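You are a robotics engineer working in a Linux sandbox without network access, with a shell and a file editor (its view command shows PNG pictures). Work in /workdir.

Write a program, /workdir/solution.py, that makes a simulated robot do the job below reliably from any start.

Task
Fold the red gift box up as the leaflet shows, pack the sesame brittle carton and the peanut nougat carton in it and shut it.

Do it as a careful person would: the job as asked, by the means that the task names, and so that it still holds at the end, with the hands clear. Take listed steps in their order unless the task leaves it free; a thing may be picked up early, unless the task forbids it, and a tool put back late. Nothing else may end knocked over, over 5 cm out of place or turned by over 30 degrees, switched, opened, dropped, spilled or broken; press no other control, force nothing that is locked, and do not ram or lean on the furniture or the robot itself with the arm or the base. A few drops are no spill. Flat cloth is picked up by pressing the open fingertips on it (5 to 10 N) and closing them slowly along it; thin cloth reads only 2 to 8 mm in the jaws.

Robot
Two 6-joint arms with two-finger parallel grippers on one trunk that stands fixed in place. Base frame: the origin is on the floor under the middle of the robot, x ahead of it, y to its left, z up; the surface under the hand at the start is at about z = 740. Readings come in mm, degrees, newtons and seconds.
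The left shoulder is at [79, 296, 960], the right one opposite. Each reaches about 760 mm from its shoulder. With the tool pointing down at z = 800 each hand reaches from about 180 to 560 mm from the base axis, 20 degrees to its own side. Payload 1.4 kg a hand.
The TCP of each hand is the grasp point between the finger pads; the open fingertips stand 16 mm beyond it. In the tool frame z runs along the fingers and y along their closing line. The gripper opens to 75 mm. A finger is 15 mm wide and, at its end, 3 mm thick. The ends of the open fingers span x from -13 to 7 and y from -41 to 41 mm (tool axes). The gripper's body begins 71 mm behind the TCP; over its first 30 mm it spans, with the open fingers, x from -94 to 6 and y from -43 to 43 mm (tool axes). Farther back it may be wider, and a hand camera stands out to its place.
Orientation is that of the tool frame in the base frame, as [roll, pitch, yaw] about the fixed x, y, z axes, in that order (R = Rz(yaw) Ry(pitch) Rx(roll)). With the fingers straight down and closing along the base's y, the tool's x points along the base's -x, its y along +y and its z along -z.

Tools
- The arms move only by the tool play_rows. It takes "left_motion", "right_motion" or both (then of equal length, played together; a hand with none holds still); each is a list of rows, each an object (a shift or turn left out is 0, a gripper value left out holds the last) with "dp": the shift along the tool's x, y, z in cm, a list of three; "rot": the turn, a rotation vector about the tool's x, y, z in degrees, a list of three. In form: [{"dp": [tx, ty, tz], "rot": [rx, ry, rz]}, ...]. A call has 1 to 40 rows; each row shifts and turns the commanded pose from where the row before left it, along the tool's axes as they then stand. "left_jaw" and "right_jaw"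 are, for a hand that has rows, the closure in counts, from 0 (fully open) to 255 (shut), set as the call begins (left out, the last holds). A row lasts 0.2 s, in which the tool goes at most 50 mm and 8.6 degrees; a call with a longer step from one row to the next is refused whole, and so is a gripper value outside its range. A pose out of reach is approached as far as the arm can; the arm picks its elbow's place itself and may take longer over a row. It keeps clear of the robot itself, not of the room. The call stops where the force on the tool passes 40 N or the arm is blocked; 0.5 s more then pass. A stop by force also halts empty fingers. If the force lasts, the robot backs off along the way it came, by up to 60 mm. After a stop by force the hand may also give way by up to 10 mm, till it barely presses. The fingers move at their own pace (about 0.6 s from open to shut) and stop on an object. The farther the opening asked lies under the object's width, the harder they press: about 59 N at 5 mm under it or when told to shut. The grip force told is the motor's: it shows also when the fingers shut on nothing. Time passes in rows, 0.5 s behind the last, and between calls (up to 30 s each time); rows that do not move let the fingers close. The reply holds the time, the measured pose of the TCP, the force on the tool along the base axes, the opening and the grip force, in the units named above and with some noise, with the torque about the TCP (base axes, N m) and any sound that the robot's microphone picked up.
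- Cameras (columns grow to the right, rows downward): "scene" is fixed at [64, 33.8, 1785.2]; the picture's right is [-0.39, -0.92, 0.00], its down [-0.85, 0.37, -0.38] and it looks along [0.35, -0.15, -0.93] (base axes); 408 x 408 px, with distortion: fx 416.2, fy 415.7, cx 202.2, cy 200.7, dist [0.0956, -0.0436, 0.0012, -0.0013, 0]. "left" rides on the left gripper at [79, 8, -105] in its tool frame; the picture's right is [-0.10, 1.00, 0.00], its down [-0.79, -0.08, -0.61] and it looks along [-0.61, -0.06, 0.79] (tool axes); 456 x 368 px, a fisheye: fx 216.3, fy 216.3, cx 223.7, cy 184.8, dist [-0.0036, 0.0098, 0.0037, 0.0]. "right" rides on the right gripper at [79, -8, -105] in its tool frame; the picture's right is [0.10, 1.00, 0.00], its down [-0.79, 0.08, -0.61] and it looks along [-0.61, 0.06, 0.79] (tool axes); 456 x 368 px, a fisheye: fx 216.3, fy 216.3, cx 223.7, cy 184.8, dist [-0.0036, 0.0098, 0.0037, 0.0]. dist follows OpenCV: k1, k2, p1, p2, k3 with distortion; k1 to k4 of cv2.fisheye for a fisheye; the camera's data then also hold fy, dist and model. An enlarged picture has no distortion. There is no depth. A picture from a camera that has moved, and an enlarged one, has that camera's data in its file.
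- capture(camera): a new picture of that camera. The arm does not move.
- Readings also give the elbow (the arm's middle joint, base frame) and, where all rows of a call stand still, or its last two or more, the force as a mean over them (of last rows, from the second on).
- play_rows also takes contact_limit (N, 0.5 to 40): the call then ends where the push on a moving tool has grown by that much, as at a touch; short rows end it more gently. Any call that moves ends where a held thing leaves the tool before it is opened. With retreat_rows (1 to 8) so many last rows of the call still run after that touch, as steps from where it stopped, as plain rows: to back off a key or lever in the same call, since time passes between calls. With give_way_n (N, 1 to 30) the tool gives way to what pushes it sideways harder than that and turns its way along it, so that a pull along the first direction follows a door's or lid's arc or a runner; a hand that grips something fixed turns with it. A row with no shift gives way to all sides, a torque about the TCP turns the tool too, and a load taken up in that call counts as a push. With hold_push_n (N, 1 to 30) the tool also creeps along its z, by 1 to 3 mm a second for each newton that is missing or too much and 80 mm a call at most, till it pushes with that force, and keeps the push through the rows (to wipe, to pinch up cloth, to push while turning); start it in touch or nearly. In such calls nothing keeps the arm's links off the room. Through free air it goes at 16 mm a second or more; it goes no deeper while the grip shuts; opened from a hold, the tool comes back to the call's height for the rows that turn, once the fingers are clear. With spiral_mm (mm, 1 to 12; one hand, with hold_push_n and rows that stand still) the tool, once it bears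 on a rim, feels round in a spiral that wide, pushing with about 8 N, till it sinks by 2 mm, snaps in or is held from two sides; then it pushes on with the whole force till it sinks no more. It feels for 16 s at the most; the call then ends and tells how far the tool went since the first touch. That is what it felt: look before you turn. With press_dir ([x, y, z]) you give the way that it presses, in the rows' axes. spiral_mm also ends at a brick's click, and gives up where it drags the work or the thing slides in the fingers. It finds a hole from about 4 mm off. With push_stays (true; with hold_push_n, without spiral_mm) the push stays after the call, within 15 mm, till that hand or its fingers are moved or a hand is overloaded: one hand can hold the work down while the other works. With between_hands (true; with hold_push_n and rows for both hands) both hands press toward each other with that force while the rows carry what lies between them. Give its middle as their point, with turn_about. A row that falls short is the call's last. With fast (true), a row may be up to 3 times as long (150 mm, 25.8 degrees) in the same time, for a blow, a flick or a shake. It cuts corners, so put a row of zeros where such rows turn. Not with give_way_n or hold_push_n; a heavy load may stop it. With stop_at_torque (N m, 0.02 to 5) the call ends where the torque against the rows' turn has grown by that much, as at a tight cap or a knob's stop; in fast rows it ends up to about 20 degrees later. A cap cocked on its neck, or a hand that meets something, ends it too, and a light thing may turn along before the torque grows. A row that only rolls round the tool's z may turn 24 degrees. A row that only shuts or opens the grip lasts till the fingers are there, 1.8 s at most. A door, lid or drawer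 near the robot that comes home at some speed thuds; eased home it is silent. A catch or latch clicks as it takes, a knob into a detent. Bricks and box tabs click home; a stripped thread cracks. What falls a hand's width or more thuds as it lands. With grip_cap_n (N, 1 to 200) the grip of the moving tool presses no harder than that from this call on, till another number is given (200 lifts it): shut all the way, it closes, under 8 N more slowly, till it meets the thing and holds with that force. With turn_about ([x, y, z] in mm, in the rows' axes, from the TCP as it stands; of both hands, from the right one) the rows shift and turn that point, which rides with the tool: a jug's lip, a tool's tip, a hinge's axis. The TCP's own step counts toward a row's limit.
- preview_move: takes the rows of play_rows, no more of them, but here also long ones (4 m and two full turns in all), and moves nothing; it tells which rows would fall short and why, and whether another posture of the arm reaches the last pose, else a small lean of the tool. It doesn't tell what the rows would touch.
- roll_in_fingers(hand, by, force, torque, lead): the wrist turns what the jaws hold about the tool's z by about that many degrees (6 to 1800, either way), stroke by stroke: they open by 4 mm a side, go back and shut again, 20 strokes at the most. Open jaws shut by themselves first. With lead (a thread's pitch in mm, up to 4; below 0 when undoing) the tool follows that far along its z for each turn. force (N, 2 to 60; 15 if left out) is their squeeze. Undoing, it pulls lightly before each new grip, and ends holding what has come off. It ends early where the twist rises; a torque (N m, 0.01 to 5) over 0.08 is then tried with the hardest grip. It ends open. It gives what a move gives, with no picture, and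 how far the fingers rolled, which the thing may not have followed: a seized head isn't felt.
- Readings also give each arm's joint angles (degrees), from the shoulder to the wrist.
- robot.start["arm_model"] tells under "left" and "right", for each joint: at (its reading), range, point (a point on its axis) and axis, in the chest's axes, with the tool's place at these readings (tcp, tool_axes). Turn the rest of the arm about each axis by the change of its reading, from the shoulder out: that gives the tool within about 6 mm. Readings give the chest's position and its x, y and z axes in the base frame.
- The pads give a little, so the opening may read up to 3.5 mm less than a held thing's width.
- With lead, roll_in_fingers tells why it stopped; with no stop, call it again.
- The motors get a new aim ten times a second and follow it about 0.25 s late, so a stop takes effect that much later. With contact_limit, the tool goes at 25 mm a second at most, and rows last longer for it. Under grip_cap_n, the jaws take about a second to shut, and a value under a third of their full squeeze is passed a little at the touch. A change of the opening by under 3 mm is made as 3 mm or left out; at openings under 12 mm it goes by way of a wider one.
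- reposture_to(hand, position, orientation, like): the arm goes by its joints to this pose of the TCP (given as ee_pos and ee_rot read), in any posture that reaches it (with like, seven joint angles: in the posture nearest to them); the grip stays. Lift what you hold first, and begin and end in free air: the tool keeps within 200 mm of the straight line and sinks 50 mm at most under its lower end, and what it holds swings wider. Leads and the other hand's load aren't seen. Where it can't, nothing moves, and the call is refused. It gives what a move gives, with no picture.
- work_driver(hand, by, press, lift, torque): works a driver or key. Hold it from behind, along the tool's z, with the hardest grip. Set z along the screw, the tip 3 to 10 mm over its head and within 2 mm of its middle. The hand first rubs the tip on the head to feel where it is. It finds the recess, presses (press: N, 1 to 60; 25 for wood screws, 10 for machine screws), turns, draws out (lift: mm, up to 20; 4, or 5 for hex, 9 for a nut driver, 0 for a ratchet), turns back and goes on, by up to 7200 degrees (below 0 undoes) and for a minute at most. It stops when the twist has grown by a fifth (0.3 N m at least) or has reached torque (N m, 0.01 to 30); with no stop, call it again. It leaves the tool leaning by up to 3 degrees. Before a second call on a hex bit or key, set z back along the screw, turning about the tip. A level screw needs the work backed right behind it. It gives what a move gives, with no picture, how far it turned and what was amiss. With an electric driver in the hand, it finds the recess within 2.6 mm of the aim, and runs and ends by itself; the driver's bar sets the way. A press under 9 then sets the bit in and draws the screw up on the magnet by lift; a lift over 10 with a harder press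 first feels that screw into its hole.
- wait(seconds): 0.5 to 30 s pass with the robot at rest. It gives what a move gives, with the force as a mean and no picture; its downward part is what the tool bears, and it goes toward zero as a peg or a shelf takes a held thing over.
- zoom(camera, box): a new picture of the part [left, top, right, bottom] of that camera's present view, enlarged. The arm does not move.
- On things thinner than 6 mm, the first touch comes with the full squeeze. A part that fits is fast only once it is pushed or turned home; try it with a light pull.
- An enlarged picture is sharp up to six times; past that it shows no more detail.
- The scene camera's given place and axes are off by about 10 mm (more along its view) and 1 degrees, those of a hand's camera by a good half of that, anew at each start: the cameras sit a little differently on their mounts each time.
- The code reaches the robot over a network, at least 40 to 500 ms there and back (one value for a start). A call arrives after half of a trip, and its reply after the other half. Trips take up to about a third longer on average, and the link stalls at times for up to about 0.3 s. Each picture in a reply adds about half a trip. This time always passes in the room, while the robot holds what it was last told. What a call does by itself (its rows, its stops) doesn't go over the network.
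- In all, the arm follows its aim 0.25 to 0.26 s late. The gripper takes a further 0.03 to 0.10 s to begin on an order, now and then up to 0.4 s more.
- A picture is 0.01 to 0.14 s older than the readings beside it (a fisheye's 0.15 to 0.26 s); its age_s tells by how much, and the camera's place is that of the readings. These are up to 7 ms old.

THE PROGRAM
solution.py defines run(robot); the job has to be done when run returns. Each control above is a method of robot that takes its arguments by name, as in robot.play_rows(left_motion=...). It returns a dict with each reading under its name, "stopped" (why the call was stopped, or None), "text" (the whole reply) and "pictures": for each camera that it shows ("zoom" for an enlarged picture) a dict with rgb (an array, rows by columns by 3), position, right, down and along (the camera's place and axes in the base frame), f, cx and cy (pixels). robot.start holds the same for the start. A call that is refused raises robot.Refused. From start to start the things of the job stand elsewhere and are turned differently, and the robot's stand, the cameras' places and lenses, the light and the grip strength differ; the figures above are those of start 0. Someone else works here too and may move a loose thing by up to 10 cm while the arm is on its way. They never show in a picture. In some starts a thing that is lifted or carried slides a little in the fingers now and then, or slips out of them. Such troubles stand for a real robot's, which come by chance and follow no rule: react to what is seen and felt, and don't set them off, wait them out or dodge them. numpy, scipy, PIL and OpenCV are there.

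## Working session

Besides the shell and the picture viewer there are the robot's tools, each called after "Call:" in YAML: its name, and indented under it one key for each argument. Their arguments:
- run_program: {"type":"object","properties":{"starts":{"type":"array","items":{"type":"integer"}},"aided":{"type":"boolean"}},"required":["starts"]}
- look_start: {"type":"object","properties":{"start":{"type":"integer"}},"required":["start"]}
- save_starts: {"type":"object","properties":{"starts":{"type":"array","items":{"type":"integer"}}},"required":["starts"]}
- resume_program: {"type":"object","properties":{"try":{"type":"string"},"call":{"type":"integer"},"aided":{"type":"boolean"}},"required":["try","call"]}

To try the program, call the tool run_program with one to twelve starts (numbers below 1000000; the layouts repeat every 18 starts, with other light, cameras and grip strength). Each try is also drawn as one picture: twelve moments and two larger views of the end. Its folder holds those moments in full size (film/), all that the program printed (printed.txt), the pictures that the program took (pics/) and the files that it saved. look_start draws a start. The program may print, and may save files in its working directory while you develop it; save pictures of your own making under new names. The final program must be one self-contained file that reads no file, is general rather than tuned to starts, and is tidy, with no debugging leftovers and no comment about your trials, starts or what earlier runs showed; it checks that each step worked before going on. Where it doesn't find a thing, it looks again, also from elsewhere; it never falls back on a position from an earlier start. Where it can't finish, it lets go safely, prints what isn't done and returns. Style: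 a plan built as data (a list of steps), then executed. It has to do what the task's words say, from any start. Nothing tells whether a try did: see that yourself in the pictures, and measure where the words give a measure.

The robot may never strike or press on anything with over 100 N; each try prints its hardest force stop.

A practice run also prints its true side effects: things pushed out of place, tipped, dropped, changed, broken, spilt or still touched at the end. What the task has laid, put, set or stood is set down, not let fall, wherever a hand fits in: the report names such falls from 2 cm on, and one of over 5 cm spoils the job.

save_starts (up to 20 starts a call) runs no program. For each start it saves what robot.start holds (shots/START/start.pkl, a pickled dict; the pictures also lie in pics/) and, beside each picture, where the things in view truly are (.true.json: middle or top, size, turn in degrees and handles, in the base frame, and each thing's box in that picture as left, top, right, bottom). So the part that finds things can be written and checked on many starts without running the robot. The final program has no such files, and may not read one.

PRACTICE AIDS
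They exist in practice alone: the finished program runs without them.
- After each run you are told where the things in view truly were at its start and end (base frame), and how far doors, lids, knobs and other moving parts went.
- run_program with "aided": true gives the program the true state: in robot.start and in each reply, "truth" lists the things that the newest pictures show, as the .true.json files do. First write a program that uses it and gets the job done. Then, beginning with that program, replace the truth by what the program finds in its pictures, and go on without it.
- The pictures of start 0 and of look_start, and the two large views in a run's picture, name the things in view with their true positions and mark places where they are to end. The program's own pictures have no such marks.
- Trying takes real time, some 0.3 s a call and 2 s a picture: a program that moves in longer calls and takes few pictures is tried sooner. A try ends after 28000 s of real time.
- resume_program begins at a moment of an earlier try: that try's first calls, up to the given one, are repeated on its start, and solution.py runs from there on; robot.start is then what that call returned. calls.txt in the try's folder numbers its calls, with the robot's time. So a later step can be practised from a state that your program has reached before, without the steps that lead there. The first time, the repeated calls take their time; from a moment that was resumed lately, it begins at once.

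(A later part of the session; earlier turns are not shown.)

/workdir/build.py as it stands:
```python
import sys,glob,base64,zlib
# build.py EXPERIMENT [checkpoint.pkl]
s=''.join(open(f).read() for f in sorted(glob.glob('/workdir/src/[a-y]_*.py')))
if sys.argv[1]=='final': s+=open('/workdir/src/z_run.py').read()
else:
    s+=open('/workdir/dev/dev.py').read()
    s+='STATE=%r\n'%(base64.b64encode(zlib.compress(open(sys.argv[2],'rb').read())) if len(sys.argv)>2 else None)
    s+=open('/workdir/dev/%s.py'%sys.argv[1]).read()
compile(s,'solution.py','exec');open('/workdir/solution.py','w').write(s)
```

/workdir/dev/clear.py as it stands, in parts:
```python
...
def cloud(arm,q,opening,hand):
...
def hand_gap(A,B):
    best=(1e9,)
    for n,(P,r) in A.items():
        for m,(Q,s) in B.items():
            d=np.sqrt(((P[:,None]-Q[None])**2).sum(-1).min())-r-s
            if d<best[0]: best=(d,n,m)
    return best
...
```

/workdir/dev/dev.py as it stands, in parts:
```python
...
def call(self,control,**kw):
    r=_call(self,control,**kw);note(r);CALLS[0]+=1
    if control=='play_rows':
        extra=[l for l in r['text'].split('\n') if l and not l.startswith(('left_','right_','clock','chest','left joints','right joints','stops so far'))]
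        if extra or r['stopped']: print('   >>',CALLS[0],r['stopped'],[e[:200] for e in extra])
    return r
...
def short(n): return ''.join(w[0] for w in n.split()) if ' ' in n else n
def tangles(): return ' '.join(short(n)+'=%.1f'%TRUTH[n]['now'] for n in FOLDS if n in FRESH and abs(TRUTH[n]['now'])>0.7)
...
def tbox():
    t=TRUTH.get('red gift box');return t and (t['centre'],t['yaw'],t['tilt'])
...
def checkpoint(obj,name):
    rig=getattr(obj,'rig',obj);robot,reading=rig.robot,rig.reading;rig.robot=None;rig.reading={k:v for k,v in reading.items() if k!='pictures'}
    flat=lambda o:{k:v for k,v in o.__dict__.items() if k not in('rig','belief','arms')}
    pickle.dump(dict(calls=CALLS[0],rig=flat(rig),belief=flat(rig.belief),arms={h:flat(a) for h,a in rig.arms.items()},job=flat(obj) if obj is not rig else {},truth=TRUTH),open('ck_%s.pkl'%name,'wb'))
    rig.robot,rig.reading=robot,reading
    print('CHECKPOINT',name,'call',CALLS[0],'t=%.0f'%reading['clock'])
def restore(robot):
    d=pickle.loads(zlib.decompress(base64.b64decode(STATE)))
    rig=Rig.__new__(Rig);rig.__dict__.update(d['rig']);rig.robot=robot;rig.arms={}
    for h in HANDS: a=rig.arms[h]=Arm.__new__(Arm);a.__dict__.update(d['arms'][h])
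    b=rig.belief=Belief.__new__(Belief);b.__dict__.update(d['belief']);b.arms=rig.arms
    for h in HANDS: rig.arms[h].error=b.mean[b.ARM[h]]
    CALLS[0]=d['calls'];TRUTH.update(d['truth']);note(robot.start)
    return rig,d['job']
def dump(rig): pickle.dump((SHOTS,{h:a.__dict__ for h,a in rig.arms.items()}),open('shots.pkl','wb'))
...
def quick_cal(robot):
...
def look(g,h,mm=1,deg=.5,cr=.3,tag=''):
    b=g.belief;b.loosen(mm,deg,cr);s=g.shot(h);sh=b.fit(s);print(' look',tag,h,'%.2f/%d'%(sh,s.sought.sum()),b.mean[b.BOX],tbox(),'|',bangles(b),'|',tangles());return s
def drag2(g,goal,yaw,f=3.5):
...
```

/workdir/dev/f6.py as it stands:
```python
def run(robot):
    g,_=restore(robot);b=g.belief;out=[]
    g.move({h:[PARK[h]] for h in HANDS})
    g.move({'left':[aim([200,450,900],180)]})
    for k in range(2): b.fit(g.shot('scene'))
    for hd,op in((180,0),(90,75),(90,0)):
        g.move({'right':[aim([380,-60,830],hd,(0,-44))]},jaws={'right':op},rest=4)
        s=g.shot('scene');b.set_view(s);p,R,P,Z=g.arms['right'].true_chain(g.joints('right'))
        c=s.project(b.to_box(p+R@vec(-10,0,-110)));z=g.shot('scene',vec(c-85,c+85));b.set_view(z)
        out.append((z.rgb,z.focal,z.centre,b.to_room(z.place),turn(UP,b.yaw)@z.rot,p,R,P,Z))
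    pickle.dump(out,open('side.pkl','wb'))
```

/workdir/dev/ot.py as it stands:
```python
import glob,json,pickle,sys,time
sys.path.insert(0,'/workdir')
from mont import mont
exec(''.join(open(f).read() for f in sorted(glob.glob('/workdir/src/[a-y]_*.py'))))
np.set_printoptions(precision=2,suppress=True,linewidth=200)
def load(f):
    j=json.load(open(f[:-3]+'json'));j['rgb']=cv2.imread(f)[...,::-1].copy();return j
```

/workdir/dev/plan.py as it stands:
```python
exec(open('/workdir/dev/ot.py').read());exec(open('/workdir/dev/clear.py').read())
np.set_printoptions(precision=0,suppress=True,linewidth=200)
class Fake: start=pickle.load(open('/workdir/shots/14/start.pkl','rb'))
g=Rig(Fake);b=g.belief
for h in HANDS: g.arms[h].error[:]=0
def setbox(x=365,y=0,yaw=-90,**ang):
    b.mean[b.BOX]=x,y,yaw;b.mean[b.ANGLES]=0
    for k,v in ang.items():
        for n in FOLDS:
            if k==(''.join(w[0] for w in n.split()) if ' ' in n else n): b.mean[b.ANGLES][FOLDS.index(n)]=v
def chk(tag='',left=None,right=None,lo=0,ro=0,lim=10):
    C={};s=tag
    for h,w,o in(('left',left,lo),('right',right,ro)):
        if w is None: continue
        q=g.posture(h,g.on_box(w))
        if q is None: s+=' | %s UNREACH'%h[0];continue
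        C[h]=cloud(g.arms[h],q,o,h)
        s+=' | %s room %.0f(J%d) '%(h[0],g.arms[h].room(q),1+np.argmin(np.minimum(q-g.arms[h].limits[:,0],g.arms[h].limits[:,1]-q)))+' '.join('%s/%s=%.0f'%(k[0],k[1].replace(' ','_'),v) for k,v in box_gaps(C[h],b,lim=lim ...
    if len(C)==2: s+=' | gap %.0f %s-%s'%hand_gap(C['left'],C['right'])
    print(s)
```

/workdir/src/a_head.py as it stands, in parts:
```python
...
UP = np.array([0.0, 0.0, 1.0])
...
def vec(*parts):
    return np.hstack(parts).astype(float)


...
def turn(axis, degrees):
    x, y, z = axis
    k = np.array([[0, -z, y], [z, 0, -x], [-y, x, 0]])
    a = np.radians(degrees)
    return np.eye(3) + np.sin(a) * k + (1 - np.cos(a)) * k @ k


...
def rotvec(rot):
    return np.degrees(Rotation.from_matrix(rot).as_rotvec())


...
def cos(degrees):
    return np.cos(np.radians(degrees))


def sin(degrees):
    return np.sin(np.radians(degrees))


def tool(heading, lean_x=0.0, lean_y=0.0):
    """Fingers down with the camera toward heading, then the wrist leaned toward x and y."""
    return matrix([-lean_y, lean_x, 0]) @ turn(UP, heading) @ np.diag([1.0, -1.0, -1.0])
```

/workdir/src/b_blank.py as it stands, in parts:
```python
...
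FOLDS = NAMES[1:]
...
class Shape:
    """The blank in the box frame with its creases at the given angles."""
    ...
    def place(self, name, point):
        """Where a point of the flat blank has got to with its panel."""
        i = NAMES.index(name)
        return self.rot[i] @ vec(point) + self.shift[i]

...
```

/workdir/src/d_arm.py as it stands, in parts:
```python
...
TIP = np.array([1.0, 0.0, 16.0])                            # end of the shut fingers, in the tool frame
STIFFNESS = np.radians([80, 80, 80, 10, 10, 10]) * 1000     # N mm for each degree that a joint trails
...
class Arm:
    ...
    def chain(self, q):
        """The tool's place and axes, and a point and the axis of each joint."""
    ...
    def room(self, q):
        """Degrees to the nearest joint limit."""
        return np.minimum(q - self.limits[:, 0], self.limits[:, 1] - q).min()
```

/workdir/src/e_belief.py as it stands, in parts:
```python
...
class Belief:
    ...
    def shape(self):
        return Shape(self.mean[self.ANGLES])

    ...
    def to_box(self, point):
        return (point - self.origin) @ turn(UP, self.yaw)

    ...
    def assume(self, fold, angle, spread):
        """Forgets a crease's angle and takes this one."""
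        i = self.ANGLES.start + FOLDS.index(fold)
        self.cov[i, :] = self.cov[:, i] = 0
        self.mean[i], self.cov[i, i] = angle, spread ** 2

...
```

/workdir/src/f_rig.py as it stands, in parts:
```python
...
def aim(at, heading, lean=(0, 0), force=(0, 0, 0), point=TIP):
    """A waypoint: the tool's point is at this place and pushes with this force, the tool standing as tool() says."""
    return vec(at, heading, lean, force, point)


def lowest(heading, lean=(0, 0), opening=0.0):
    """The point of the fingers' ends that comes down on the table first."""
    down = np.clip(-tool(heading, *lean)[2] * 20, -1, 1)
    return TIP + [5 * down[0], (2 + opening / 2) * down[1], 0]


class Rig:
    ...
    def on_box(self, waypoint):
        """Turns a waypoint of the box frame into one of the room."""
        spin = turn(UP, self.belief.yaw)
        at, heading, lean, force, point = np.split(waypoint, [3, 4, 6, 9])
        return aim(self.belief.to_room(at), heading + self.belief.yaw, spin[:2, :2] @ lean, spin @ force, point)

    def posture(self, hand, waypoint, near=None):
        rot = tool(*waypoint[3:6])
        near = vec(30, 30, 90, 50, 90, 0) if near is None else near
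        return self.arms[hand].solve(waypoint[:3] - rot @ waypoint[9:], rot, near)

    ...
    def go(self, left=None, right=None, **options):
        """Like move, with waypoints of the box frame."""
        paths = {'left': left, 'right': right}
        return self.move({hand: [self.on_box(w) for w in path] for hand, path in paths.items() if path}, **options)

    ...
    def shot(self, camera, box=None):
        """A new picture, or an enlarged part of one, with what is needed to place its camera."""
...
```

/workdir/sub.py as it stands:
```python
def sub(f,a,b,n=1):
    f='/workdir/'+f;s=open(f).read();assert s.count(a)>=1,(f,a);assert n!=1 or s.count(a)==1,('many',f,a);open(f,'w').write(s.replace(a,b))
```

View /workdir/start0/pics/000_scene.png

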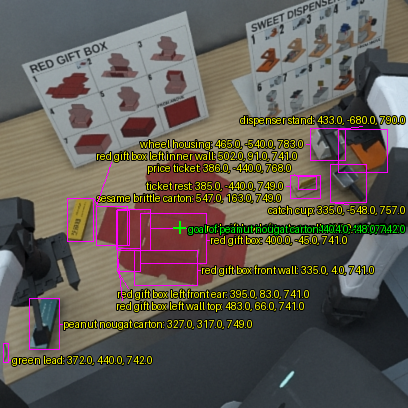

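```bash
cd /workdir && python3 -c "
import json,glob
f=glob.glob('shots/14/pics/*scene*.true.json')+glob.glob('shots/14/*scene*.true.json');print(f)
for t in json.load(open(f[0])) if isinstance(json.load(open(f[0])),list) else json.load(open(f[0])).items(): print(t)
"
```

```text
['shots/14/pics/000_scene.true.json']
('time_s', 0.0)
('things', [{'name': 'red gift box', 'centre': [423.0, 9.0, 741.0], 'size': [156.0, 107.0, 2.0], 'yaw': -83.0, 'tilt': 0, 'foot_top_z': [740.0, 742.0], 'box': [183, 194, 230, 241]}, {'name': 'sesame brittle carton', 'centre': [407.0, 272.0, 749.0], 'size': [112.0, 40.0, 18.0], 'yaw': 161.0, 'tilt': 0, 'foot_top_z': [740.0, 758.0], 'box': [185, 287, 243, 323]}, {'name': 'red gift box inside', 'top': [427.0, 9.0, 742.0], 'size': [117.0, 81.0], 'yaw': -83.0}, {'name': 'peanut nougat carton', 'centre': [515.0, 231.0, 749.0], 'size': [112.0, 40.0, 18.0], 'yaw': -90.0, 'tilt': 0, 'foot_top_z': [740.0, 758.0], 'box': [151, 264, 175, 314]}, {'name': 'price ticket', 'centre': [436.0, -440.0, 768.0], 'size': [48.0, 2.0, 40.0], 'yaw': -90.0, 'tilt': 3, 'foot_top_z': [748.0, 788.0]}, {'name': 'ticket rest', 'centre': [435.0, -440.0, 749.0], 'size': [72.0, 44.0, 18.0], 'yaw': -90.0, 'tilt': 0, 'foot_top_z': [740.0, 758.0], 'box': [196, 116, 209, 130]}, {'name': 'catch cup', 'centre': [385.0, -549.0, 757.0], 'size': [54.0, 105.0, 34.0], 'yaw': -82.0, 'tilt': 0, 'foot_top_z': [740.0, 774.0], 'box': [201, 97, 231, 113]}, {'name': 'wheel housing', 'centre': [515.0, -540.0, 783.0], 'size': [56.0, 74.0, 87.0], 'yaw': -96.0, 'tilt': 0, 'foot_top_z': [740.0, 827.0], 'box': [169, 84, 192, 113]}, {'name': 'red gift box left inner wall', 'centre': [403.0, 177.0, 741.0], 'handles': [[400.0, 198.0, 741.0]], 'moves': 'turns', 'axis': [0.99, 0.12, 0.0], 'pivot': [406.0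, 149.0, 741.0], 'now': 0.0, 'shut_open': [90.0, 0.0], 'box': [192, 257, 238, 282]}, {'name': 'red gift box left wall top', 'centre': [406.0, 147.0, 741.0], 'moves': 'turns', 'axis': [0.99, 0.12, 0.0], 'pivot': [407.0, 144.0, 741.0], 'now': 0.0, 'shut_open': [90.0, 0.0], 'box': [192, 255, 235, 261]}, {'name': 'red gift box left front ear', 'centre': [331.0, 98.0, 741.0], 'handles': [[333.0, 116.0, 741.0]], 'moves': 'turns', 'axis': [0.99, 0.12, 0.0], 'pivot': [332.0, 74.0, 741.0], 'now': -0.0, 'shut_open': [90.0, 0.0], 'box': [233, 241, 254, 252]}, {'name': 'red gift box left outer wall', 'centre': [410.0, 116.0, 741.0], 'moves': 'turns', 'axis': [0.99, 0.12, 0.0], 'pivot': [414.0, 87.0, 741.0], 'now': -0.0, 'shut_open': [90.0, 0.0], 'box': [188, 237, 237, 260]}, {'name': 'green lead', 'centre': [422.0, 440.0, 742.0], 'corners': [[339.0, 454.0, 742.0], [340.0, 422.0, 742.0], [521.0, 418.0, 746.0], [521.0, 462.0, 745.0]], 'top_z': 746.0, 'box': [149, 378, 259, 411]}, {'name': 'dispenser stand', 'centre': [483.0, -680.0, 790.0], 'size': [120.0, 155.0, 100.0], 'yaw': -90.0, 'tilt': 0, 'foot_top_z': [740.0, 840.0], 'box': [171, 63, 211, 99]}, {'name': 'red gift box left back ear', 'centre': [491.0, 117.0, 741.0], 'handles': [[485.0, 135.0, 741.0]], 'moves': 'turns', 'axis': [0.99, 0.12, 0.0], 'pivot': [496.0, 94.0, 741.0], 'now': 0.0, 'shut_open': [90.0, 0.0], 'box': [165, 240, 189, 258]}, {'name': 'red gift box front wall', 'centre': [342.0, -1.0, 741.0], 'moves': 'turns', 'axis': [-0.12, 0.99, 0.0], 'pivot': [370.0, 2.0, 741.0], 'now': 0.0, 'shut_open': [90.0, 0.0], 'box': [222, 195, 253, 227]}])
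```

```bash
cd /workdir && cat > /tmp/c1.py <<'E'
exec(open('/workdir/dev/plan.py').read())
for cx in (290,365,415):
    print('cx',cx)
    for th,be,s in ((0,4,0),(36,20,3),(70,20,12),(112,20,12)):
        setbox(cx,front=th)
        e=vec(58.3*cos(th)-s*sin(be),58.3*sin(th)-s*cos(be)) if th<=70 else vec(46*cos(th),46*sin(th))
        chk('front%d'%th,aim([-30,-53.5-e[0],e[1]],180,(-10,-be),point=vec(1,-15,16)),aim([10,70,1.6],0,(30,0)),30,75)
    setbox(cx,front=90)
    chk('wing',aim([-30,160,1.6],180,(-25,-0)),aim([119.7,180,0],-90,(4,-10),point=vec(1,15,16)),75,30)
    setbox(cx,front=90,rw=45)
    chk('wing45',aim([-30,160,1.6],180,(-25,-0)),aim([105,180,35],-90,(20,-10),point=vec(1,15,16)),75,30)
    for th in (0,30,60,90,112):
        setbox(cx,front=90,rw=20,back=th);p=b.shape.place('right wing',(100,165,-2))
        chk('lift%d'%th,aim([-150,0,1.6],180,(-20,0)),aim(p,-90,(50,-10)),75,0)
    for th in (30,60,90,112):
        setbox(cx,front=90,rw=20,back=th);p=b.shape.place('back',(72,100,-6))
        chk('push%d'%th,aim([-150,0,1.6],180,(-20,0)),aim(p,-90,(55,0)),75,0)
E
python3 /tmp/c1.py
```

```text
cx 290
front0 | l room 46(J3)  | r room 64(J3)  | gap 66 j5-fore
front36 | l room 43(J3) tip/front=-0 | r room 64(J3)  | gap 81 plate-finger
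front70 | l room 46(J3) tip/front=-1 | r room 64(J3)  | gap 55 plate-finger
front112 | l room 49(J3) tip/front=-1 | r room 64(J3)  | gap 23 finger-finger
wing | l room 57(J4)  | r room 54(J4)  | gap 74 finger-plate
wing45 | l room 57(J4)  | r room 59(J4) tip/right_wing=-1 | gap 82 plate-plate
lift0 | l room 36(J3) finger/left_front_ear=9 | r room 41(J5) tip/right_wing=-1 finger/right_wing=6 | gap 226 finger-tip
lift30 | l room 36(J3) finger/left_front_ear=9 | r room 41(J5) tip/right_wing=-1 finger/right_wing=2 | gap 204 finger-tip
lift60 | l room 36(J3) finger/left_front_ear=9 | r room 41(J5) tip/right_wing=-1 finger/right_wing=6 | gap 188 finger-tip
lift90 | l room 36(J3) finger/left_front_ear=9 finger/left_back_ear=10 finger/left_wing=2 plate/left_wing=10 | r room 42(J5) tip/right_wing=-1 finger/right_wing=1 | gap 184 plate-tip
lift112 | l room 36(J3) finger/left_front_ear=9 finger/left_back_ear=8 plate/left_wing=-1 body/left_wing=1 | r room 31(J3) tip/right_wing=-0 finger/right_wing=6 | gap 184 plate-tip
push30 | l room 36(J3) finger/left_front_ear=9 | r room 34(J5) tip/back=0 tip/lid=6 tip/right_back_ear=-1 tip/right_wing=6 finger/right_back_ear=3 finger/right_wing=-0 plate/right_wing=6 | gap 177 finger-tip
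push60 | l room 36(J3) finger/left_front_ear=9 | r room 35(J5) tip/back=-0 tip/lid=7 tip/right_back_ear=-0 tip/right_wing=5 finger/right_back_ear=2 finger/right_wing=5 plate/right_wing=2 | gap 168 finger-tip
push90 | l room 36(J3) finger/left_front_ear=9 finger/left_back_ear=10 finger/left_wing=2 plate/left_wing=10 | r room 35(J5) tip/back=0 tip/lid=5 tip/right_back_ear=0 tip/right_wing=5 finger/right_back_ear=0 finger/right_wing=7 | gap 164 finger-tip
push112 | l room 36(J3) finger/left_front_ear=9 finger/left_back_ear=8 plate/left_wing=-1 body/left_wing=1 | r room 35(J5) tip/back=-0 tip/lid=5 tip/right_back_ear=1 tip/right_wing=7 finger/right_back_ear=5 | gap 164 finger-tip
cx 365
front0 | l room 56(J3)  | r room 63(J5)  | gap 53 j5-fore
front36 | l room 49(J3) tip/front=-0 | r room 63(J5)  | gap 69 j5-fore
front70 | l room 54(J3) tip/front=-1 | r room 63(J5)  | gap 41 j5-fore
front112 | l room 59(J3) tip/front=-1 | r room 63(J5)  | gap 18 j5-fore
wing | l room 39(J4)  | r room 37(J4)  | gap 74 finger-plate
wing45 | l room 39(J4)  | r room 43(J4) tip/right_wing=-1 | gap 82 plate-plate
lift0 | l room 52(J6) finger/left_front_ear=9 | r room 40(J5) tip/right_wing=-1 finger/right_wing=6 | gap 226 finger-tip
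lift30 | l room 52(J6) finger/left_front_ear=9 | r room 40(J5) tip/right_wing=-1 finger/right_wing=2 | gap 204 finger-tip
lift60 | l room 52(J6) finger/left_front_ear=9 | r room 41(J5) tip/right_wing=-1 finger/right_wing=6 | gap 188 finger-tip
lift90 | l room 52(J6) finger/left_front_ear=9 finger/left_back_ear=10 finger/left_wing=2 plate/left_wing=10 | r room 41(J5) tip/right_wing=-1 finger/right_wing=1 | gap 184 plate-tip
lift112 | l room 52(J6) finger/left_front_ear=9 finger/left_back_ear=8 plate/left_wing=-1 body/left_wing=1 | r room 41(J5) tip/right_wing=-0 finger/right_wing=6 | gap 184 plate-tip
push30 | l room 52(J6) finger/left_front_ear=9 | r room 34(J5) tip/back=0 tip/lid=6 tip/right_back_ear=-1 tip/right_wing=6 finger/right_back_ear=3 finger/right_wing=-0 plate/right_wing=6 | gap 177 finger-tip
push60 | l room 52(J6) finger/left_front_ear=9 | r room 34(J5) tip/back=-0 tip/lid=7 tip/right_back_ear=-0 tip/right_wing=5 finger/right_back_ear=2 finger/right_wing=5 plate/right_wing=2 | gap 168 finger-tip
push90 | l room 52(J6) finger/left_front_ear=9 finger/left_back_ear=10 finger/left_wing=2 plate/left_wing=10 | r room 34(J5) tip/back=0 tip/lid=5 tip/right_back_ear=0 tip/right_wing=5 finger/right_back_ear=0 finger/right_wing=7 | gap 164 finger-tip
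push112 | l room 52(J6) finger/left_front_ear=9 finger/left_back_ear=8 plate/left_wing=-1 body/left_wing=1 | r room 34(J5) tip/back=-0 tip/lid=5 tip/right_back_ear=1 tip/right_wing=7 finger/right_back_ear=5 | gap 164 finger-tip
cx 415
front0 | l room 65(J4)  | r room 54(J4)  | gap 45 j5-fore
front36 | l room 56(J3) tip/front=-0 | r room 54(J4)  | gap 55 j5-fore
front70 | l room 62(J3) tip/front=-1 | r room 54(J4)  | gap 31 j5-fore
front112 | l room 68(J3) tip/front=-1 | r room 54(J4)  | gap 12 j5-fore
wing | l UNREACH | r UNREACH
wing45 | l UNREACH | r UNREACH
lift0 | l room 49(J6) finger/left_front_ear=9 | r room 40(J5) tip/right_wing=-1 finger/right_wing=6 | gap 226 finger-tip
lift30 | l room 49(J6) finger/left_front_ear=9 | r room 40(J5) tip/right_wing=-1 finger/right_wing=2 | gap 204 finger-tip
lift60 | l room 49(J6) finger/left_front_ear=9 | r room 40(J5) tip/right_wing=-1 finger/right_wing=6 | gap 188 finger-tip
lift90 | l room 49(J6) finger/left_front_ear=9 finger/left_back_ear=10 finger/left_wing=2 plate/left_wing=10 | r room 41(J5) tip/right_wing=-1 finger/right_wing=1 | gap 184 finger-tip
lift112 | l room 49(J6) finger/left_front_ear=9 finger/left_back_ear=8 plate/left_wing=-1 body/left_wing=1 | r room 41(J5) tip/right_wing=-0 finger/right_wing=6 | gap 184 plate-tip
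push30 | l room 49(J6) finger/left_front_ear=9 | r room 34(J5) tip/back=0 tip/lid=6 tip/right_back_ear=-1 tip/right_wing=6 finger/right_back_ear=3 finger/right_wing=-1 plate/right_wing=6 | gap 177 finger-tip
push60 | l room 49(J6) finger/left_front_ear=9 | r room 34(J5) tip/back=-0 tip/lid=7 tip/right_back_ear=-1 tip/right_wing=5 finger/right_back_ear=2 finger/right_wing=5 plate/right_wing=2 | gap 168 finger-tip
push90 | l room 49(J6) finger/left_front_ear=9 finger/left_back_ear=10 finger/left_wing=2 plate/left_wing=10 | r room 34(J5) tip/back=0 tip/lid=5 tip/right_back_ear=0 tip/right_wing=5 finger/right_back_ear=0 finger/right_wing=7 | gap 164 finger-tip
push112 | l room 49(J6) finger/left_front_ear=9 finger/left_back_ear=8 plate/left_wing=-1 body/left_wing=1 | r room 34(J5) tip/back=-0 tip/lid=5 tip/right_back_ear=1 tip/right_wing=7 finger/right_back_ear=5 | gap 164 finger-tip
```

```bash
cd /workdir && cat >> dev/dev.py <<'E'

def shape_with(b,**ang):
    a=b.mean[b.ANGLES].copy()
    for k,v in ang.items():
        for i,n in enumerate(FOLDS):
            if k==short(n): a[i]=v
    return Shape(a)
def tip(g,h,p=TIP): return g.belief.to_box(g.tip(h,p))
def rep(g,tag,h=None,p=TIP):
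    print(tag,'t=%.0f'%g.reading['clock'],'' if h is None else '%s F%s'%(tip(g,h,p),vec(g.reading[h+'_force'])@turn(UP,g.belief.yaw)),tangles(),tbox())
def holder(at,heading,lean,opening=75):
    pt=lowest(heading,lean)
    return lambda z,F=(0,0,0):aim(vec(at,z),heading,lean,F,pt)
def prise2(g,h,edge,out,heading,radius,top,other,Hd,N=9,D=4,side=(0,0),op=30,HF=28):
    b=g.belief;out=vec(out,0);edge=vec(edge,0);side=vec(side)
    pt=lowest(heading,side+4*out[:2]);pt[1]=op/2*np.sign(tool(heading)[:,1]@out)
    W=lambda r,z,f=0,up=0,bk=4:aim(edge+out*r+[0,0,z],heading,side+bk*out[:2],-f*out+[0,0,up],pt)
    g.go(**{h:[W(3,70),W(3,9)],other:[Hd(70),Hd(9)]},jaws={h:op,other:75},rest=1);look(g,h)
    g.go(**{h:[W(3,0),W(3,-.5,0,-D)],other:[Hd(1),Hd(1,(0,0,-HF))]},speed=20)
    g.go(**{h:[W(-1,-.5,N+2,-D),W(-1,-.5,N,-D/2)],other:[Hd(1,N*.5*out+[0,0,-HF])]},speed=25);rep(g,'engaged',h,pt)
    def arc(th):
        n=np.interp(th,[0,24,54],[N,N,0]);be=np.interp(th,[6,36],[4,20]);s=np.interp(th,[24,70],[0,12]);ft=np.interp(th,[24,54],[0,2])
        r,z=(radius*cos(th)-s*sin(be),radius*sin(th)-s*cos(be)) if th<=70 else ((radius-12)*cos(th)+.8*sin(th),(radius-12)*sin(th))
        return W(r-radius,z,n*cos(th)+ft*sin(th),np.interp(th,[0,24,54],[1.5,1.5,0])-n*sin(th)+ft*cos(th),be)
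    return arc,pt
E
cat > dev/g1.py <<'E'
def run(robot):
    g=quick_cal(robot);b=g.belief
    drag2(g,(350,0),-90);checkpoint(g,'placed')
    Hd=holder((10,70),0,(30,0))
    arc,pt=prise2(g,'left',(-30,-111.8),(0,-1),180,58.3,112,'right',Hd,side=(-10,0))
    for ths in((6,12,18,24),(30,36,42,48),(54,62,70),(80,90),(100,112)):
        g.go(left=[arc(t) for t in ths],speed=25);rep(g,'front %d'%ths[-1],'left',pt)
    g.shot('scene')
    g.go(left=[arc(112)],rest=10);rep(g,'held','left',pt)
    w=arc(80);w[6:9]=0;w[1]-=10;u=w.copy();u[2]=100
    g.go(left=[arc(100),w,u],speed=60,rest=1);rep(g,'rest')
    g.go(right=[Hd(1),Hd(80)],rest=1);b.assume('front',90,6);look(g,'left');rep(g,'rest')
    g.call('wait',seconds=30);g.shot('left');rep(g,'rest')
    checkpoint(g,'front');dump(g)
E
python3 build.py g1
```

```text
(no output)
```

Call:
run_program:
  starts: [14]
  aided: true

```text
start 14: the program ran to its end; ended at 115 s after 51 calls; force stops 0; side effects: none; picture: runs/021_start14/film.png
truly, at the start (base frame, mm): red gift box middle [423.0, 9.0, 741.0], turned -83.0 degrees; sesame brittle carton middle [407.0, 272.0, 749.0], turned 161.0 degrees; red gift box inside top [427.0, 9.0, 742.0], turned -83.0 degrees; peanut nougat carton middle [515.0, 231.0, 749.0], turned -90.0 degrees; price ticket middle [436.0, -440.0, 768.0], turned -90.0 degrees; ticket rest middle [435.0, -440.0, 749.0], turned -90.0 degrees; catch cup middle [385.0, -549.0, 757.0], turned -82.0 degrees; wheel housing middle [515.0, -540.0, 783.0], turned -96.0 degrees; red gift box left inner wall middle [403.0, 177.0, 741.0], turned to 0.0 degrees (shut 90.0, open 0.0); red gift box left wall top middle [406.0, 147.0, 741.0], turned to 0.0 degrees (shut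 90.0, open 0.0); red gift box left front ear middle [331.0, 98.0, 741.0], turned to -0.0 degrees (shut 90.0, open 0.0); red gift box left outer wall middle [410.0, 116.0, 741.0], turned to -0.0 degrees (shut 90.0, open 0.0); green lead middle [422.0, 440.0, 742.0]; dispenser stand middle [483.0, -680.0, 790.0], turned -90.0 degrees; red gift box left back ear middle [491.0, 117.0, 741.0], turned to 0.0 degrees (shut 90.0, open 0.0); red gift box front wall middle [342.0, -1.0, 741.0], turned to 0.0 degrees (shut 90.0, open 0.0)
truly, at the end (base frame, mm): red gift box middle [348.0, -1.0, 741.0], turned -90.0 degrees; sesame brittle carton middle [407.0, 272.0, 749.0], turned 161.0 degrees; red gift box inside top [352.0, -1.0, 742.0], turned -90.0 degrees; peanut nougat carton middle [515.0, 231.0, 749.0], turned -90.0 degrees; red gift box back wall middle [431.0, 0.0, 741.0], turned to -0.0 degrees (shut 90.0, open 0.0); red gift box right back ear middle [429.0, -100.0, 741.0], turned to 0.2 degrees (shut 90.0, open 0.0); red gift box front wall middle [266.0, -2.0, 741.0], turned to -0.1 degrees (shut 90.0, open 0.0); red gift box lid middle [512.0, 0.0, 741.0], turned to 0.2 degrees (shut 90.0, open 0.0); red gift box right outer wall middle [349.0, -109.0, 741.0], turned to 0.0 degrees (shut 90.0, open 0.0); red gift box left front ear middle [266.0, 98.0, 741.0], turned to 0.0 degrees (shut 90.0, open 0.0); red gift box left back ear middle [428.0, 99.0, 741.0], turned to 0.2 degrees (shut 90.0, open 0.0); red gift box right lid wing middle [514.0, -91.0, 741.0], turned to 0.4 degrees (shut 90.0, open 0.0); red gift box left outer wall middle [347.0, 106.0, 741.0], turned to 0.0 degrees (shut 90.0, open 0.0); red gift box right wall top middle [349.0, -140.0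, 741.0], turned to 0.1 degrees (shut 90.0, open 0.0); red gift box left lid wing middle [512.0, 92.0, 741.0], turned to 0.4 degrees (shut 90.0, open 0.0); red gift box left wall top middle [347.0, 138.0, 741.0], turned to 0.1 degrees (shut 90.0, open 0.0)
truly, parts that move: red gift box left inner wall turns from 90 (shut) to 0 (open) degrees: 0 at the start, 0 to 0 on the way, 0 at the end; red gift box left wall top turns from 90 (shut) to 0 (open) degrees: 0 at the start, 0 to 0.1 on the way, 0.1 at the end; red gift box left front ear turns from 90 (shut) to 0 (open) degrees: -0 at the start, -0 to -0 on the way, 0 at the end; red gift box left outer wall turns from 90 (shut) to 0 (open) degrees: -0 at the start, -0 to -0 on the way, 0 at the end; red gift box left back ear turns from 90 (shut) to 0 (open) degrees: 0 at the start, 0 to 0.2 on the way, 0.2 at the end; red gift box front wall turns from 90 (shut) to 0 (open) degrees: 0 at the start, -6.6 to 0.1 on the way, -0.1 at the end; red gift box right inner wall turns from 90 (shut) to 0 (open) degrees: 0 at the start, 0 to 0 on the way, 0 at the end; red gift box right front ear turns from 90 (shut) to 0 (open) degrees: -0 at the start, -0 to 0.1 on the way, 0.1 at the end
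 look  left 1.00/207 [346.9  -2.  -89.7] ([348.0, -1.0, 741.0], -90.0, 0) |  | 
 look  right 1.00/230 [347.1  -1.3 -89.6] ([348.0, -1.0, 741.0], -90.0, 0) |  | 
CHECKPOINT placed call 33 t=53
 look  left 0.99/91 [348.1  -1.2 -89.7] ([348.0, -1.0, 741.0], -90.0, 0) |  | 
engaged t=65 [-18.4 -56.4   8.3] F[ 0.1 -0.2  1.7]  ([348.0, -1.0, 741.0], -90.0, 0)
front 24 t=67 [-21.9 -66.6  35.3] F[ 0.6  0.8 -0.5]  ([348.0, -1.0, 741.0], -90.0, 0)
front 48 t=70 [-28.3 -80.8  41.2] F[ 1.   0.1 -1.8]  ([348.0, -1.0, 741.0], -90.0, 0)
front 70 t=71 [-28.5 -61.1  46.9] F[-3.2 -3.3  0.8]  ([348.0, -1.0, 741.0], -90.0, 0)
front 90 t=73 [-29.7 -47.3  48.7] F[-2.7 -4.6  0.1]  ([348.0, -1.0, 741.0], -90.0, 0)
   >> 42 None ['left hand out of reach, approached as far as the arm can: row 3 (row 3: the arm would meet the other arm; short by 5.0 mm and 1.0 degrees)']
front 112 t=76 [-32.4 -39.   46.8] F[-0.7  0.5  0.9]  ([348.0, -1.0, 741.0], -90.0, 0)
held t=79 [-31.2 -29.4  43.6] F[-1.  -1.1  0.1]  ([348.0, -1.0, 741.0], -90.0, 0)
rest t=82   ([348.0, -1.0, 741.0], -90.0, 0)
 look  left 0.73/274 [348.5  -0.6 -89.8] ([348.0, -1.0, 741.0], -90.0, 0) | front=87.5(2.0) | 
rest t=84   ([348.0, -1.0, 741.0], -90.0, 0)
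rest t=115   ([348.0, -1.0, 741.0], -90.0, 0)
CHECKPOINT front call 51 t=115
```

```bash
cd /workdir && python3 - <<'E'
from sub import sub
sub('dev/dev.py','pt=lowest(heading,side+4*out[:2])','pt=lowest(heading,side+7*out[:2])')
sub('dev/dev.py','W=lambda r,z,f=0,up=0,bk=4:aim','W=lambda r,z,f=0,up=0,bk=7:aim')
sub('dev/dev.py','be=np.interp(th,[6,36],[4,20])','be=np.interp(th,[6,36],[7,20])')
sub('dev/g1.py','(350,0)','(395,0)')
sub('dev/g1.py','holder((10,70),0,(30,0))','holder((10,75),0,(40,-5))')
sub('dev/g1.py','side=(-10,0)','side=(-18,0)')
E
cat > /tmp/c1.py <<'E'
exec(open('/workdir/dev/plan.py').read())
for cx in (290,395):
    print('cx',cx)
    for th,be,s in ((0,7,0),(112,20,12)):
        setbox(cx,front=th)
        e=vec(58.3*cos(th)-s*sin(be),58.3*sin(th)-s*cos(be)) if th<=70 else vec(46*cos(th),46*sin(th))
        chk('front%d'%th,aim([-30,-53.5-e[0],e[1]],180,(-18,-be),point=vec(1,-15,16)),aim([10,75,1.6],0,(40,-5)),30,75)
    setbox(cx,front=90)
    chk('wing',aim([-30,160,1.6],180,(-25,-0)),aim([119.7,170,0],-90,(7,-20),point=vec(1,15,16)),75,30)
E
python3 /tmp/c1.py; python3 build.py g1
```

```text
cx 290
front0 | l room 36(J3)  | r room 53(J3)  | gap 73 plate-finger
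front112 | l room 40(J3) tip/front=-0 | r room 53(J3)  | gap 22 finger-finger
wing | l room 57(J4)  | r room 71(J3)  | gap 78 finger-plate
cx 395
front0 | l room 51(J3)  | r room 56(J5)  | gap 73 plate-finger
front112 | l room 56(J3) tip/front=-1 | r room 56(J5)  | gap 22 finger-finger
wing | l room 21(J3)  | r room 57(J4)  | gap 78 finger-plate
```

Call:
run_program:
  starts: [14]
  aided: true

```text
start 14: the program ran to its end; ended at 116 s after 49 calls; force stops 0; side effects: none; picture: runs/022_start14/film.png
truly, at the start (base frame, mm): red gift box middle [423.0, 9.0, 741.0], turned -83.0 degrees; sesame brittle carton middle [407.0, 272.0, 749.0], turned 161.0 degrees; red gift box inside top [427.0, 9.0, 742.0], turned -83.0 degrees; peanut nougat carton middle [515.0, 231.0, 749.0], turned -90.0 degrees; price ticket middle [436.0, -440.0, 768.0], turned -90.0 degrees; ticket rest middle [435.0, -440.0, 749.0], turned -90.0 degrees; catch cup middle [385.0, -549.0, 757.0], turned -82.0 degrees; wheel housing middle [515.0, -540.0, 783.0], turned -96.0 degrees; red gift box left inner wall middle [403.0, 177.0, 741.0], turned to 0.0 degrees (shut 90.0, open 0.0); red gift box left wall top middle [406.0, 147.0, 741.0], turned to 0.0 degrees (shut 90.0, open 0.0); red gift box left front ear middle [331.0, 98.0, 741.0], turned to -0.0 degrees (shut 90.0, open 0.0); red gift box left outer wall middle [410.0, 116.0, 741.0], turned to -0.0 degrees (shut 90.0, open 0.0); green lead middle [422.0, 440.0, 742.0]; dispenser stand middle [483.0, -680.0, 790.0], turned -90.0 degrees; red gift box left back ear middle [491.0, 117.0, 741.0], turned to 0.0 degrees (shut 90.0, open 0.0); red gift box front wall middle [342.0, -1.0, 741.0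], turned to 0.0 degrees (shut 90.0, open 0.0)
truly, at the end (base frame, mm): red gift box middle [408.0, -1.0, 741.0], turned -90.0 degrees; sesame brittle carton middle [407.0, 272.0, 749.0], turned 161.0 degrees; red gift box inside top [412.0, -1.0, 742.0], turned -90.0 degrees; peanut nougat carton middle [515.0, 231.0, 749.0], turned -90.0 degrees; red gift box back wall middle [491.0, -2.0, 741.0], turned to 0.0 degrees (shut 90.0, open 0.0); red gift box right back ear middle [488.0, -101.0, 741.0], turned to 0.3 degrees (shut 90.0, open 0.0); red gift box front wall middle [326.0, -1.0, 741.0], turned to 0.2 degrees (shut 90.0, open 0.0); red gift box lid middle [572.0, -2.0, 741.0], turned to -0.0 degrees (shut 90.0, open 0.0); red gift box right outer wall middle [407.0, -109.0, 741.0], turned to 0.2 degrees (shut 90.0, open 0.0); red gift box left front ear middle [328.0, 99.0, 741.0], turned to 0.0 degrees (shut 90.0, open 0.0); red gift box left back ear middle [489.0, 98.0, 741.0], turned to 0.0 degrees (shut 90.0, open 0.0); red gift box right lid wing middle [573.0, -94.0, 741.0], turned to 0.1 degrees (shut 90.0, open 0.0); red gift box right wall top middle [407.0, -140.0, 741.0], turned to 0.0 degrees (shut 90.0, open 0.0); red gift box left outer wall middle [409.0, 106.0, 741.0], turned to 0.1 degrees (shut 90.0, open 0.0); red gift box left lid wing middle [574.0, 89.0, 741.0], turned to 0.0 degrees (shut 90.0, open 0.0); red gift box right front ear middle [326.0, -100.0, 741.0], turned to 0.1 degrees (shut 90.0, open 0.0)
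truly, parts that move: red gift box left inner wall turns from 90 (shut) to 0 (open) degrees: 0 at the start, 0 to 0 on the way, 0 at the end; red gift box left wall top turns from 90 (shut) to 0 (open) degrees: 0 at the start, 0 to 0.1 on the way, 0 at the end; red gift box left front ear turns from 90 (shut) to 0 (open) degrees: -0 at the start, -0 to -0 on the way, 0 at the end; red gift box left outer wall turns from 90 (shut) to 0 (open) degrees: -0 at the start, -0 to 0.2 on the way, 0.1 at the end; red gift box left back ear turns from 90 (shut) to 0 (open) degrees: 0 at the start, 0 to 0 on the way, 0 at the end; red gift box front wall turns from 90 (shut) to 0 (open) degrees: 0 at the start, 0 to 0.2 on the way, 0.2 at the end; red gift box right inner wall turns from 90 (shut) to 0 (open) degrees: 0 at the start, 0 to 0 on the way, 0 at the end; red gift box right front ear turns from 90 (shut) to 0 (open) degrees: -0 at the start, -0 to 0.1 on the way, 0.1 at the end
 look  left 1.00/226 [393.5  -1.1 -88.5] ([394.0, -1.0, 741.0], -88.0, 0) |  | 
 look  right 1.00/242 [393.3  -0.9 -88.5] ([394.0, -1.0, 741.0], -88.0, 0) |  | 
CHECKPOINT placed call 33 t=52
 look  left 0.97/114 [394.6  -1.1 -88.5] ([394.0, -1.0, 741.0], -88.0, 0) |  | 
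   >> 36 stopped in row 17 (right hand): the arm was blocked (hand on something outside); the commanded pose is now the measured one ['stopped in row 17 (right hand): the arm was blocked (hand on something outside); the commanded pose is now the measured one']
   >> 37 stopped in row 17 (right hand): the arm was blocked (hand on something outside); the commanded pose is now the measured one ['stopped in row 17 (right hand): the arm was blocked (hand on something outside); the commanded pose is now the measured one']
engaged t=67 [ -31.6 -112.4   -0.5] F[-0.1 -0.2 -0.3]  ([394.0, 0.0, 741.0], -88.0, 0)
front 24 t=70 [-21.4 -54.8  42.4] F[ 1.5  1.4 -2.1]  ([409.0, -1.0, 741.0], -90.0, 0)
front 48 t=72 [-26.5 -72.1  44.1] F[ 0.6 -0.4 -2.7]  ([408.0, -1.0, 741.0], -90.0, 0)
front 70 t=74 [-26.  -52.6  51.2] F[-1.7 -2.4  0.6]  ([408.0, -1.0, 741.0], -90.0, 0)
front 90 t=76 [-28.1 -37.5  53.4] F[-1.  -3.4 -0.1]  ([408.0, -1.0, 741.0], -90.0, 0)
front 112 t=77 [-30.9 -24.5  46.6] F[-1.1 -2.4  1. ]  ([408.0, -1.0, 741.0], -90.0, 0)
held t=80 [-31.6 -24.2  45.9] F[-1.1 -1.6 -0.4]  ([408.0, -1.0, 741.0], -90.0, 0)
rest t=83   ([408.0, -1.0, 741.0], -90.0, 0)
 look  left 0.31/266 [394.6  -1.1 -88.5] ([408.0, -1.0, 741.0], -90.0, 0) | front=90.0(6.0) | 
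rest t=85   ([408.0, -1.0, 741.0], -90.0, 0)
rest t=116   ([408.0, -1.0, 741.0], -90.0, 0)
CHECKPOINT front call 49 t=116
```

```bash
cd /workdir && cat > /tmp/c1.py <<'E'
exec(open('/workdir/dev/plan.py').read())
np.set_printoptions(precision=1)
def dev(h,w):
    w=g.on_box(w);arm=g.arms[h];q=g.posture(h,w);p,rot,P,Z=arm.chain(q)
    dq=np.cross(Z,p+rot@w[9:]-P)@w[6:9]/STIFFNESS;p2,r2,_,_=arm.chain(q+dq)
    print(h,w[:9],'dq',dq,'dp',p2-p,round(np.linalg.norm(p2-p)),'deg',np.linalg.norm(rotvec(r2@rot.T)).round(1))
setbox(394);dev('right',aim([10,75,1.6],0,(40,-5),(0,0,-28)));dev('right',aim([10,75,1.6],0,(30,-5),(0,0,-20)));dev('right',aim([10,75,1.6],0,(20,-5),(0,0,-20)))
setbox(348);dev('right',aim([10,70,1.6],0,(30,0),(0,-4.5,-28)))
setbox(363);dev('left',aim([-10,0,1.6],180,(-30,0),(5,0,-30)));dev('left',aim([0,-8,1.6],180,(-30,0),(0,6,-30)))
E
python3 /tmp/c1.py; grep -n "" runs/022_start14/calls.txt | sed -n 34,40p | cut -c1-300
```

```text
right [469.  -10.  741.6 -90.   -5.  -40.    0.    0.  -28. ] dq [ 0.   9.7  5.8 14.6  9.4  0.7] dp [-114.9  -90.7 -103.3] 179 deg 31.9
right [469.  -10.  741.6 -90.   -5.  -30.    0.    0.  -20. ] dq [0.  7.  4.1 8.5 3.8 0.5] dp [-73.4 -57.4 -75.5] 120 deg 20.1
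right [469.  -10.  741.6 -90.   -5.  -20.    0.    0.  -20. ] dq [0.  7.  4.  5.9 0.8 0.6] dp [-64.8 -47.1 -71.5] 107 deg 17.1
right [418.  -10.  741.6 -90.    0.  -30.   -4.5  -0.  -28. ] dq [ 0.9  9.5  6.3 14.6  3.7  1.3] dp [-120.3  -86.   -79.3] 168 deg 31.1
left [363.   10.  741.6  90.   -0.   30.    0.   -5.  -30. ] dq [1.1 8.2 4.3 6.4 2.8 0.1] dp [-72.6  59.2 -68.2] 116 deg 19.2
left [355.   -0.  741.6  90.   -0.   30.    6.    0.  -30. ] dq [-1.3  8.   3.9  4.6 10.8 -1.4] dp [-35.8  82.5 -69.3] 113 deg 19.6
34:34 57.5 s play_rows
35:35 57.7 s capture
36:36 62.6 s play_rows
37:37 67.2 s play_rows
38:38 70.1 s play_rows
39:39 72.4 s play_rows
40:40 74.2 s play_rows
```

```bash
cd /workdir && python3 - <<'E'
from sub import sub
sub('dev/dev.py','op=30,HF=28','op=30,HF=20')
sub('dev/g1.py','''    g=quick_cal(robot);b=g.belief
    drag2(g,(395,0),-90);checkpoint(g,'placed')
''','''    g,_=restore(robot);b=g.belief
''')
sub('dev/g1.py','holder((10,75),0,(40,-5))','holder((10,75),0,(30,0))')
s=open('dev/plan.py').read()
s=s.replace("C={};s=tag","C={};D={};s=tag")
s=s.replace("        C[h]=cloud(g.arms[h],q,o,h)\n","""        C[h]=cloud(g.arms[h],q,o,h)
        W=g.on_box(w);p,rot,P,Z=g.arms[h].chain(q);q2=q+np.cross(Z,p+rot@W[9:]-P)@W[6:9]/STIFFNESS;D[h]=cloud(g.arms[h],q2,o,h)
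        if W[6:9].any(): s+=' | cmd room %.0f dev %.0f'%(g.arms[h].room(q2),np.linalg.norm(g.arms[h].chain(q2)[0]-p))
""")
s=s.replace("    print(s)","    if len(C)==2: s+=' cmd %.0f %s-%s'%min(hand_gap(D['left'],D['right']),hand_gap(C['left'],D['right']),hand_gap(D['left'],C['right']))\n    print(s)")
open('dev/plan.py','w').write(s)
E
cat > /tmp/c1.py <<'E'
exec(open('/workdir/dev/plan.py').read())
setbox(348,front=112);e=vec(46*cos(112),46*sin(112))
chk('failed',aim([-30,-53.5-e[0],e[1]],180,(-10,-20),(0,2,0),point=vec(1,-15,16)),aim([10,70,1.6],0,(30,0),(0,-4.5,-28)),30,75)
for cx in (290,395):
    setbox(cx,front=112)
    chk('front',aim([-30,-53.5-e[0],e[1]],180,(-18,-20),(0,2,0),point=vec(1,-15,16)),aim([10,75,1.6],0,(30,0),(0,-4.5,-20)),30,75)
E
python3 /tmp/c1.py; python3 build.py g1 runs/022_start14/ck_placed.pkl
```

```text
failed | cmd room 56 dev 12 | l room 56(J3) tip/front=-1 | cmd room 53 dev 168 | r room 63(J5)  | gap 20 j5-fore cmd 6 plate-j4
front | cmd room 41 dev 11 | l room 40(J3) tip/front=-0 | cmd room 61 dev 125 | r room 65(J5)  | gap 26 finger-finger cmd 19 finger-finger
front | cmd room 57 dev 14 | l room 56(J3) tip/front=-1 | cmd room 45 dev 137 | r room 57(J4)  | gap 26 finger-finger cmd 17 tip-finger
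```

Call:
resume_program:
  try: "022_start14"
  call: 33
  aided: true

```text
start 14: the program ran to its end; ended at 114 s after 16 calls; force stops 0; side effects: none; picture: runs/023_start14/film.png
truly, at the start (base frame, mm): red gift box middle [423.0, 9.0, 741.0], turned -83.0 degrees; sesame brittle carton middle [407.0, 272.0, 749.0], turned 161.0 degrees; red gift box inside top [427.0, 9.0, 742.0], turned -83.0 degrees; peanut nougat carton middle [515.0, 231.0, 749.0], turned -90.0 degrees; price ticket middle [436.0, -440.0, 768.0], turned -90.0 degrees; ticket rest middle [435.0, -440.0, 749.0], turned -90.0 degrees; catch cup middle [385.0, -549.0, 757.0], turned -82.0 degrees; wheel housing middle [515.0, -540.0, 783.0], turned -96.0 degrees; red gift box left inner wall middle [403.0, 177.0, 741.0], turned to 0.0 degrees (shut 90.0, open 0.0); red gift box left wall top middle [406.0, 147.0, 741.0], turned to 0.0 degrees (shut 90.0, open 0.0); red gift box left front ear middle [331.0, 98.0, 741.0], turned to -0.0 degrees (shut 90.0, open 0.0); red gift box left outer wall middle [410.0, 116.0, 741.0], turned to -0.0 degrees (shut 90.0, open 0.0); green lead middle [422.0, 440.0, 742.0]; dispenser stand middle [483.0, -680.0, 790.0], turned -90.0 degrees; red gift box left back ear middle [491.0, 117.0, 741.0], turned to 0.0 degrees (shut 90.0, open 0.0); red gift box front wall middle [342.0, -1.0, 741.0], turned to 0.0 degrees (shut 90.0, open 0.0)
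truly, at the end (base frame, mm): red gift box middle [395.0, -1.0, 741.0], turned -89.0 degrees; sesame brittle carton middle [407.0, 272.0, 749.0], turned 161.0 degrees; red gift box inside top [399.0, -1.0, 742.0], turned -89.0 degrees; peanut nougat carton middle [515.0, 231.0, 749.0], turned -90.0 degrees; red gift box back wall middle [477.0, 1.0, 741.0], turned to -0.0 degrees (shut 90.0, open 0.0); red gift box front wall middle [328.0, -3.0, 766.0], turned to 62.2 degrees (shut 90.0, open 0.0); red gift box left front ear middle [326.0, 97.0, 765.0], turned to 0.0 degrees (shut 90.0, open 0.0); red gift box right back ear middle [478.0, -98.0, 741.0], turned to 0.2 degrees (shut 90.0, open 0.0); red gift box lid middle [558.0, 3.0, 741.0], turned to 0.0 degrees (shut 90.0, open 0.0); red gift box left back ear middle [473.0, 100.0, 741.0], turned to 0.1 degrees (shut 90.0, open 0.0); red gift box right lid wing middle [562.0, -89.0, 741.0], turned to 0.3 degrees (shut 90.0, open 0.0); red gift box right outer wall middle [397.0, -108.0, 741.0], turned to 0.0 degrees (shut 90.0, open 0.0); red gift box left outer wall middle [392.0, 106.0, 741.0], turned to -0.0 degrees (shut 90.0, open 0.0); red gift box right front ear middle [331.0, -102.0, 765.0], turned to 0.0 degrees (shut 90.0, open 0.0); red gift box left lid wing middle [557.0, 95.0, 741.0], turned to 0.2 degrees (shut 90.0, open 0.0); red gift box right wall top middle [398.0, -140.0, 741.0], turned to 0.1 degrees (shut 90.0, open 0.0)
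truly, parts that move: red gift box left inner wall turns from 90 (shut) to 0 (open) degrees: 0 at the start, 0 to 0 on the way, 0 at the end; red gift box left wall top turns from 90 (shut) to 0 (open) degrees: 0 at the start, 0 to 0.1 on the way, 0.1 at the end; red gift box left front ear turns from 90 (shut) to 0 (open) degrees: -0 at the start, -0 to -0 on the way, 0 at the end; red gift box left outer wall turns from 90 (shut) to 0 (open) degrees: -0 at the start, -0 to -0 on the way, -0 at the end; red gift box left back ear turns from 90 (shut) to 0 (open) degrees: 0 at the start, 0 to 0.1 on the way, 0.1 at the end; red gift box front wall turns from 90 (shut) to 0 (open) degrees: 0 at the start, 0 to 112.3 on the way, 62.2 at the end; red gift box right inner wall turns from 90 (shut) to 0 (open) degrees: 0 at the start, 0 to 0 on the way, 0 at the end; red gift box right front ear turns from 90 (shut) to 0 (open) degrees: -0 at the start, -0 to -0 on the way, 0 at the end
 look  left 0.97/109 [394.3  -1.4 -88.6] ([394.0, -1.0, 741.0], -88.0, 0) |  | 
engaged t=63 [ -32.6 -106.3   -1.1] F[-2.3 -9.   2.9]  ([395.0, -1.0, 741.0], -89.0, 0)
front 24 t=66 [-33.2 -99.   23.2] F[ 1.2 -3.2 -0.4] front=28.0 ([395.0, -1.0, 741.0], -89.0, 0)
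front 48 t=68 [-32.2 -95.6  32.5] F[-0.5 -2.9 -1.4] front=38.9 ([395.0, -1.0, 741.0], -89.0, 0)
front 70 t=70 [-31.3 -73.7  43.4] F[-3.7 -4.4  1.1] front=64.6 ([395.0, -1.0, 741.0], -89.0, 0)
front 90 t=71 [-30.9 -54.9  46.7] F[-2.2 -4.3  1. ] front=86.5 ([395.0, -1.0, 741.0], -89.0, 0)
front 112 t=73 [-31.5 -35.6  43. ] F[-1.5 -3.3  2.2] front=112.1 ([395.0, -1.0, 741.0], -89.0, 0)
held t=76 [-31.5 -35.5  43. ] F[-0.6 -2.7  1.1] front=112.3 ([395.0, -1.0, 741.0], -89.0, 0)
rest t=79  front=62.2 ([395.0, -1.0, 741.0], -89.0, 0)
 look  left 0.64/297 [394.1  -0.8 -88.7] ([395.0, -1.0, 741.0], -89.0, 0) | front=87.9(2.1) | front=62.2
rest t=83  front=62.2 ([395.0, -1.0, 741.0], -89.0, 0)
rest t=114  front=62.2 ([395.0, -1.0, 741.0], -89.0, 0)
CHECKPOINT front call 49 t=114
```

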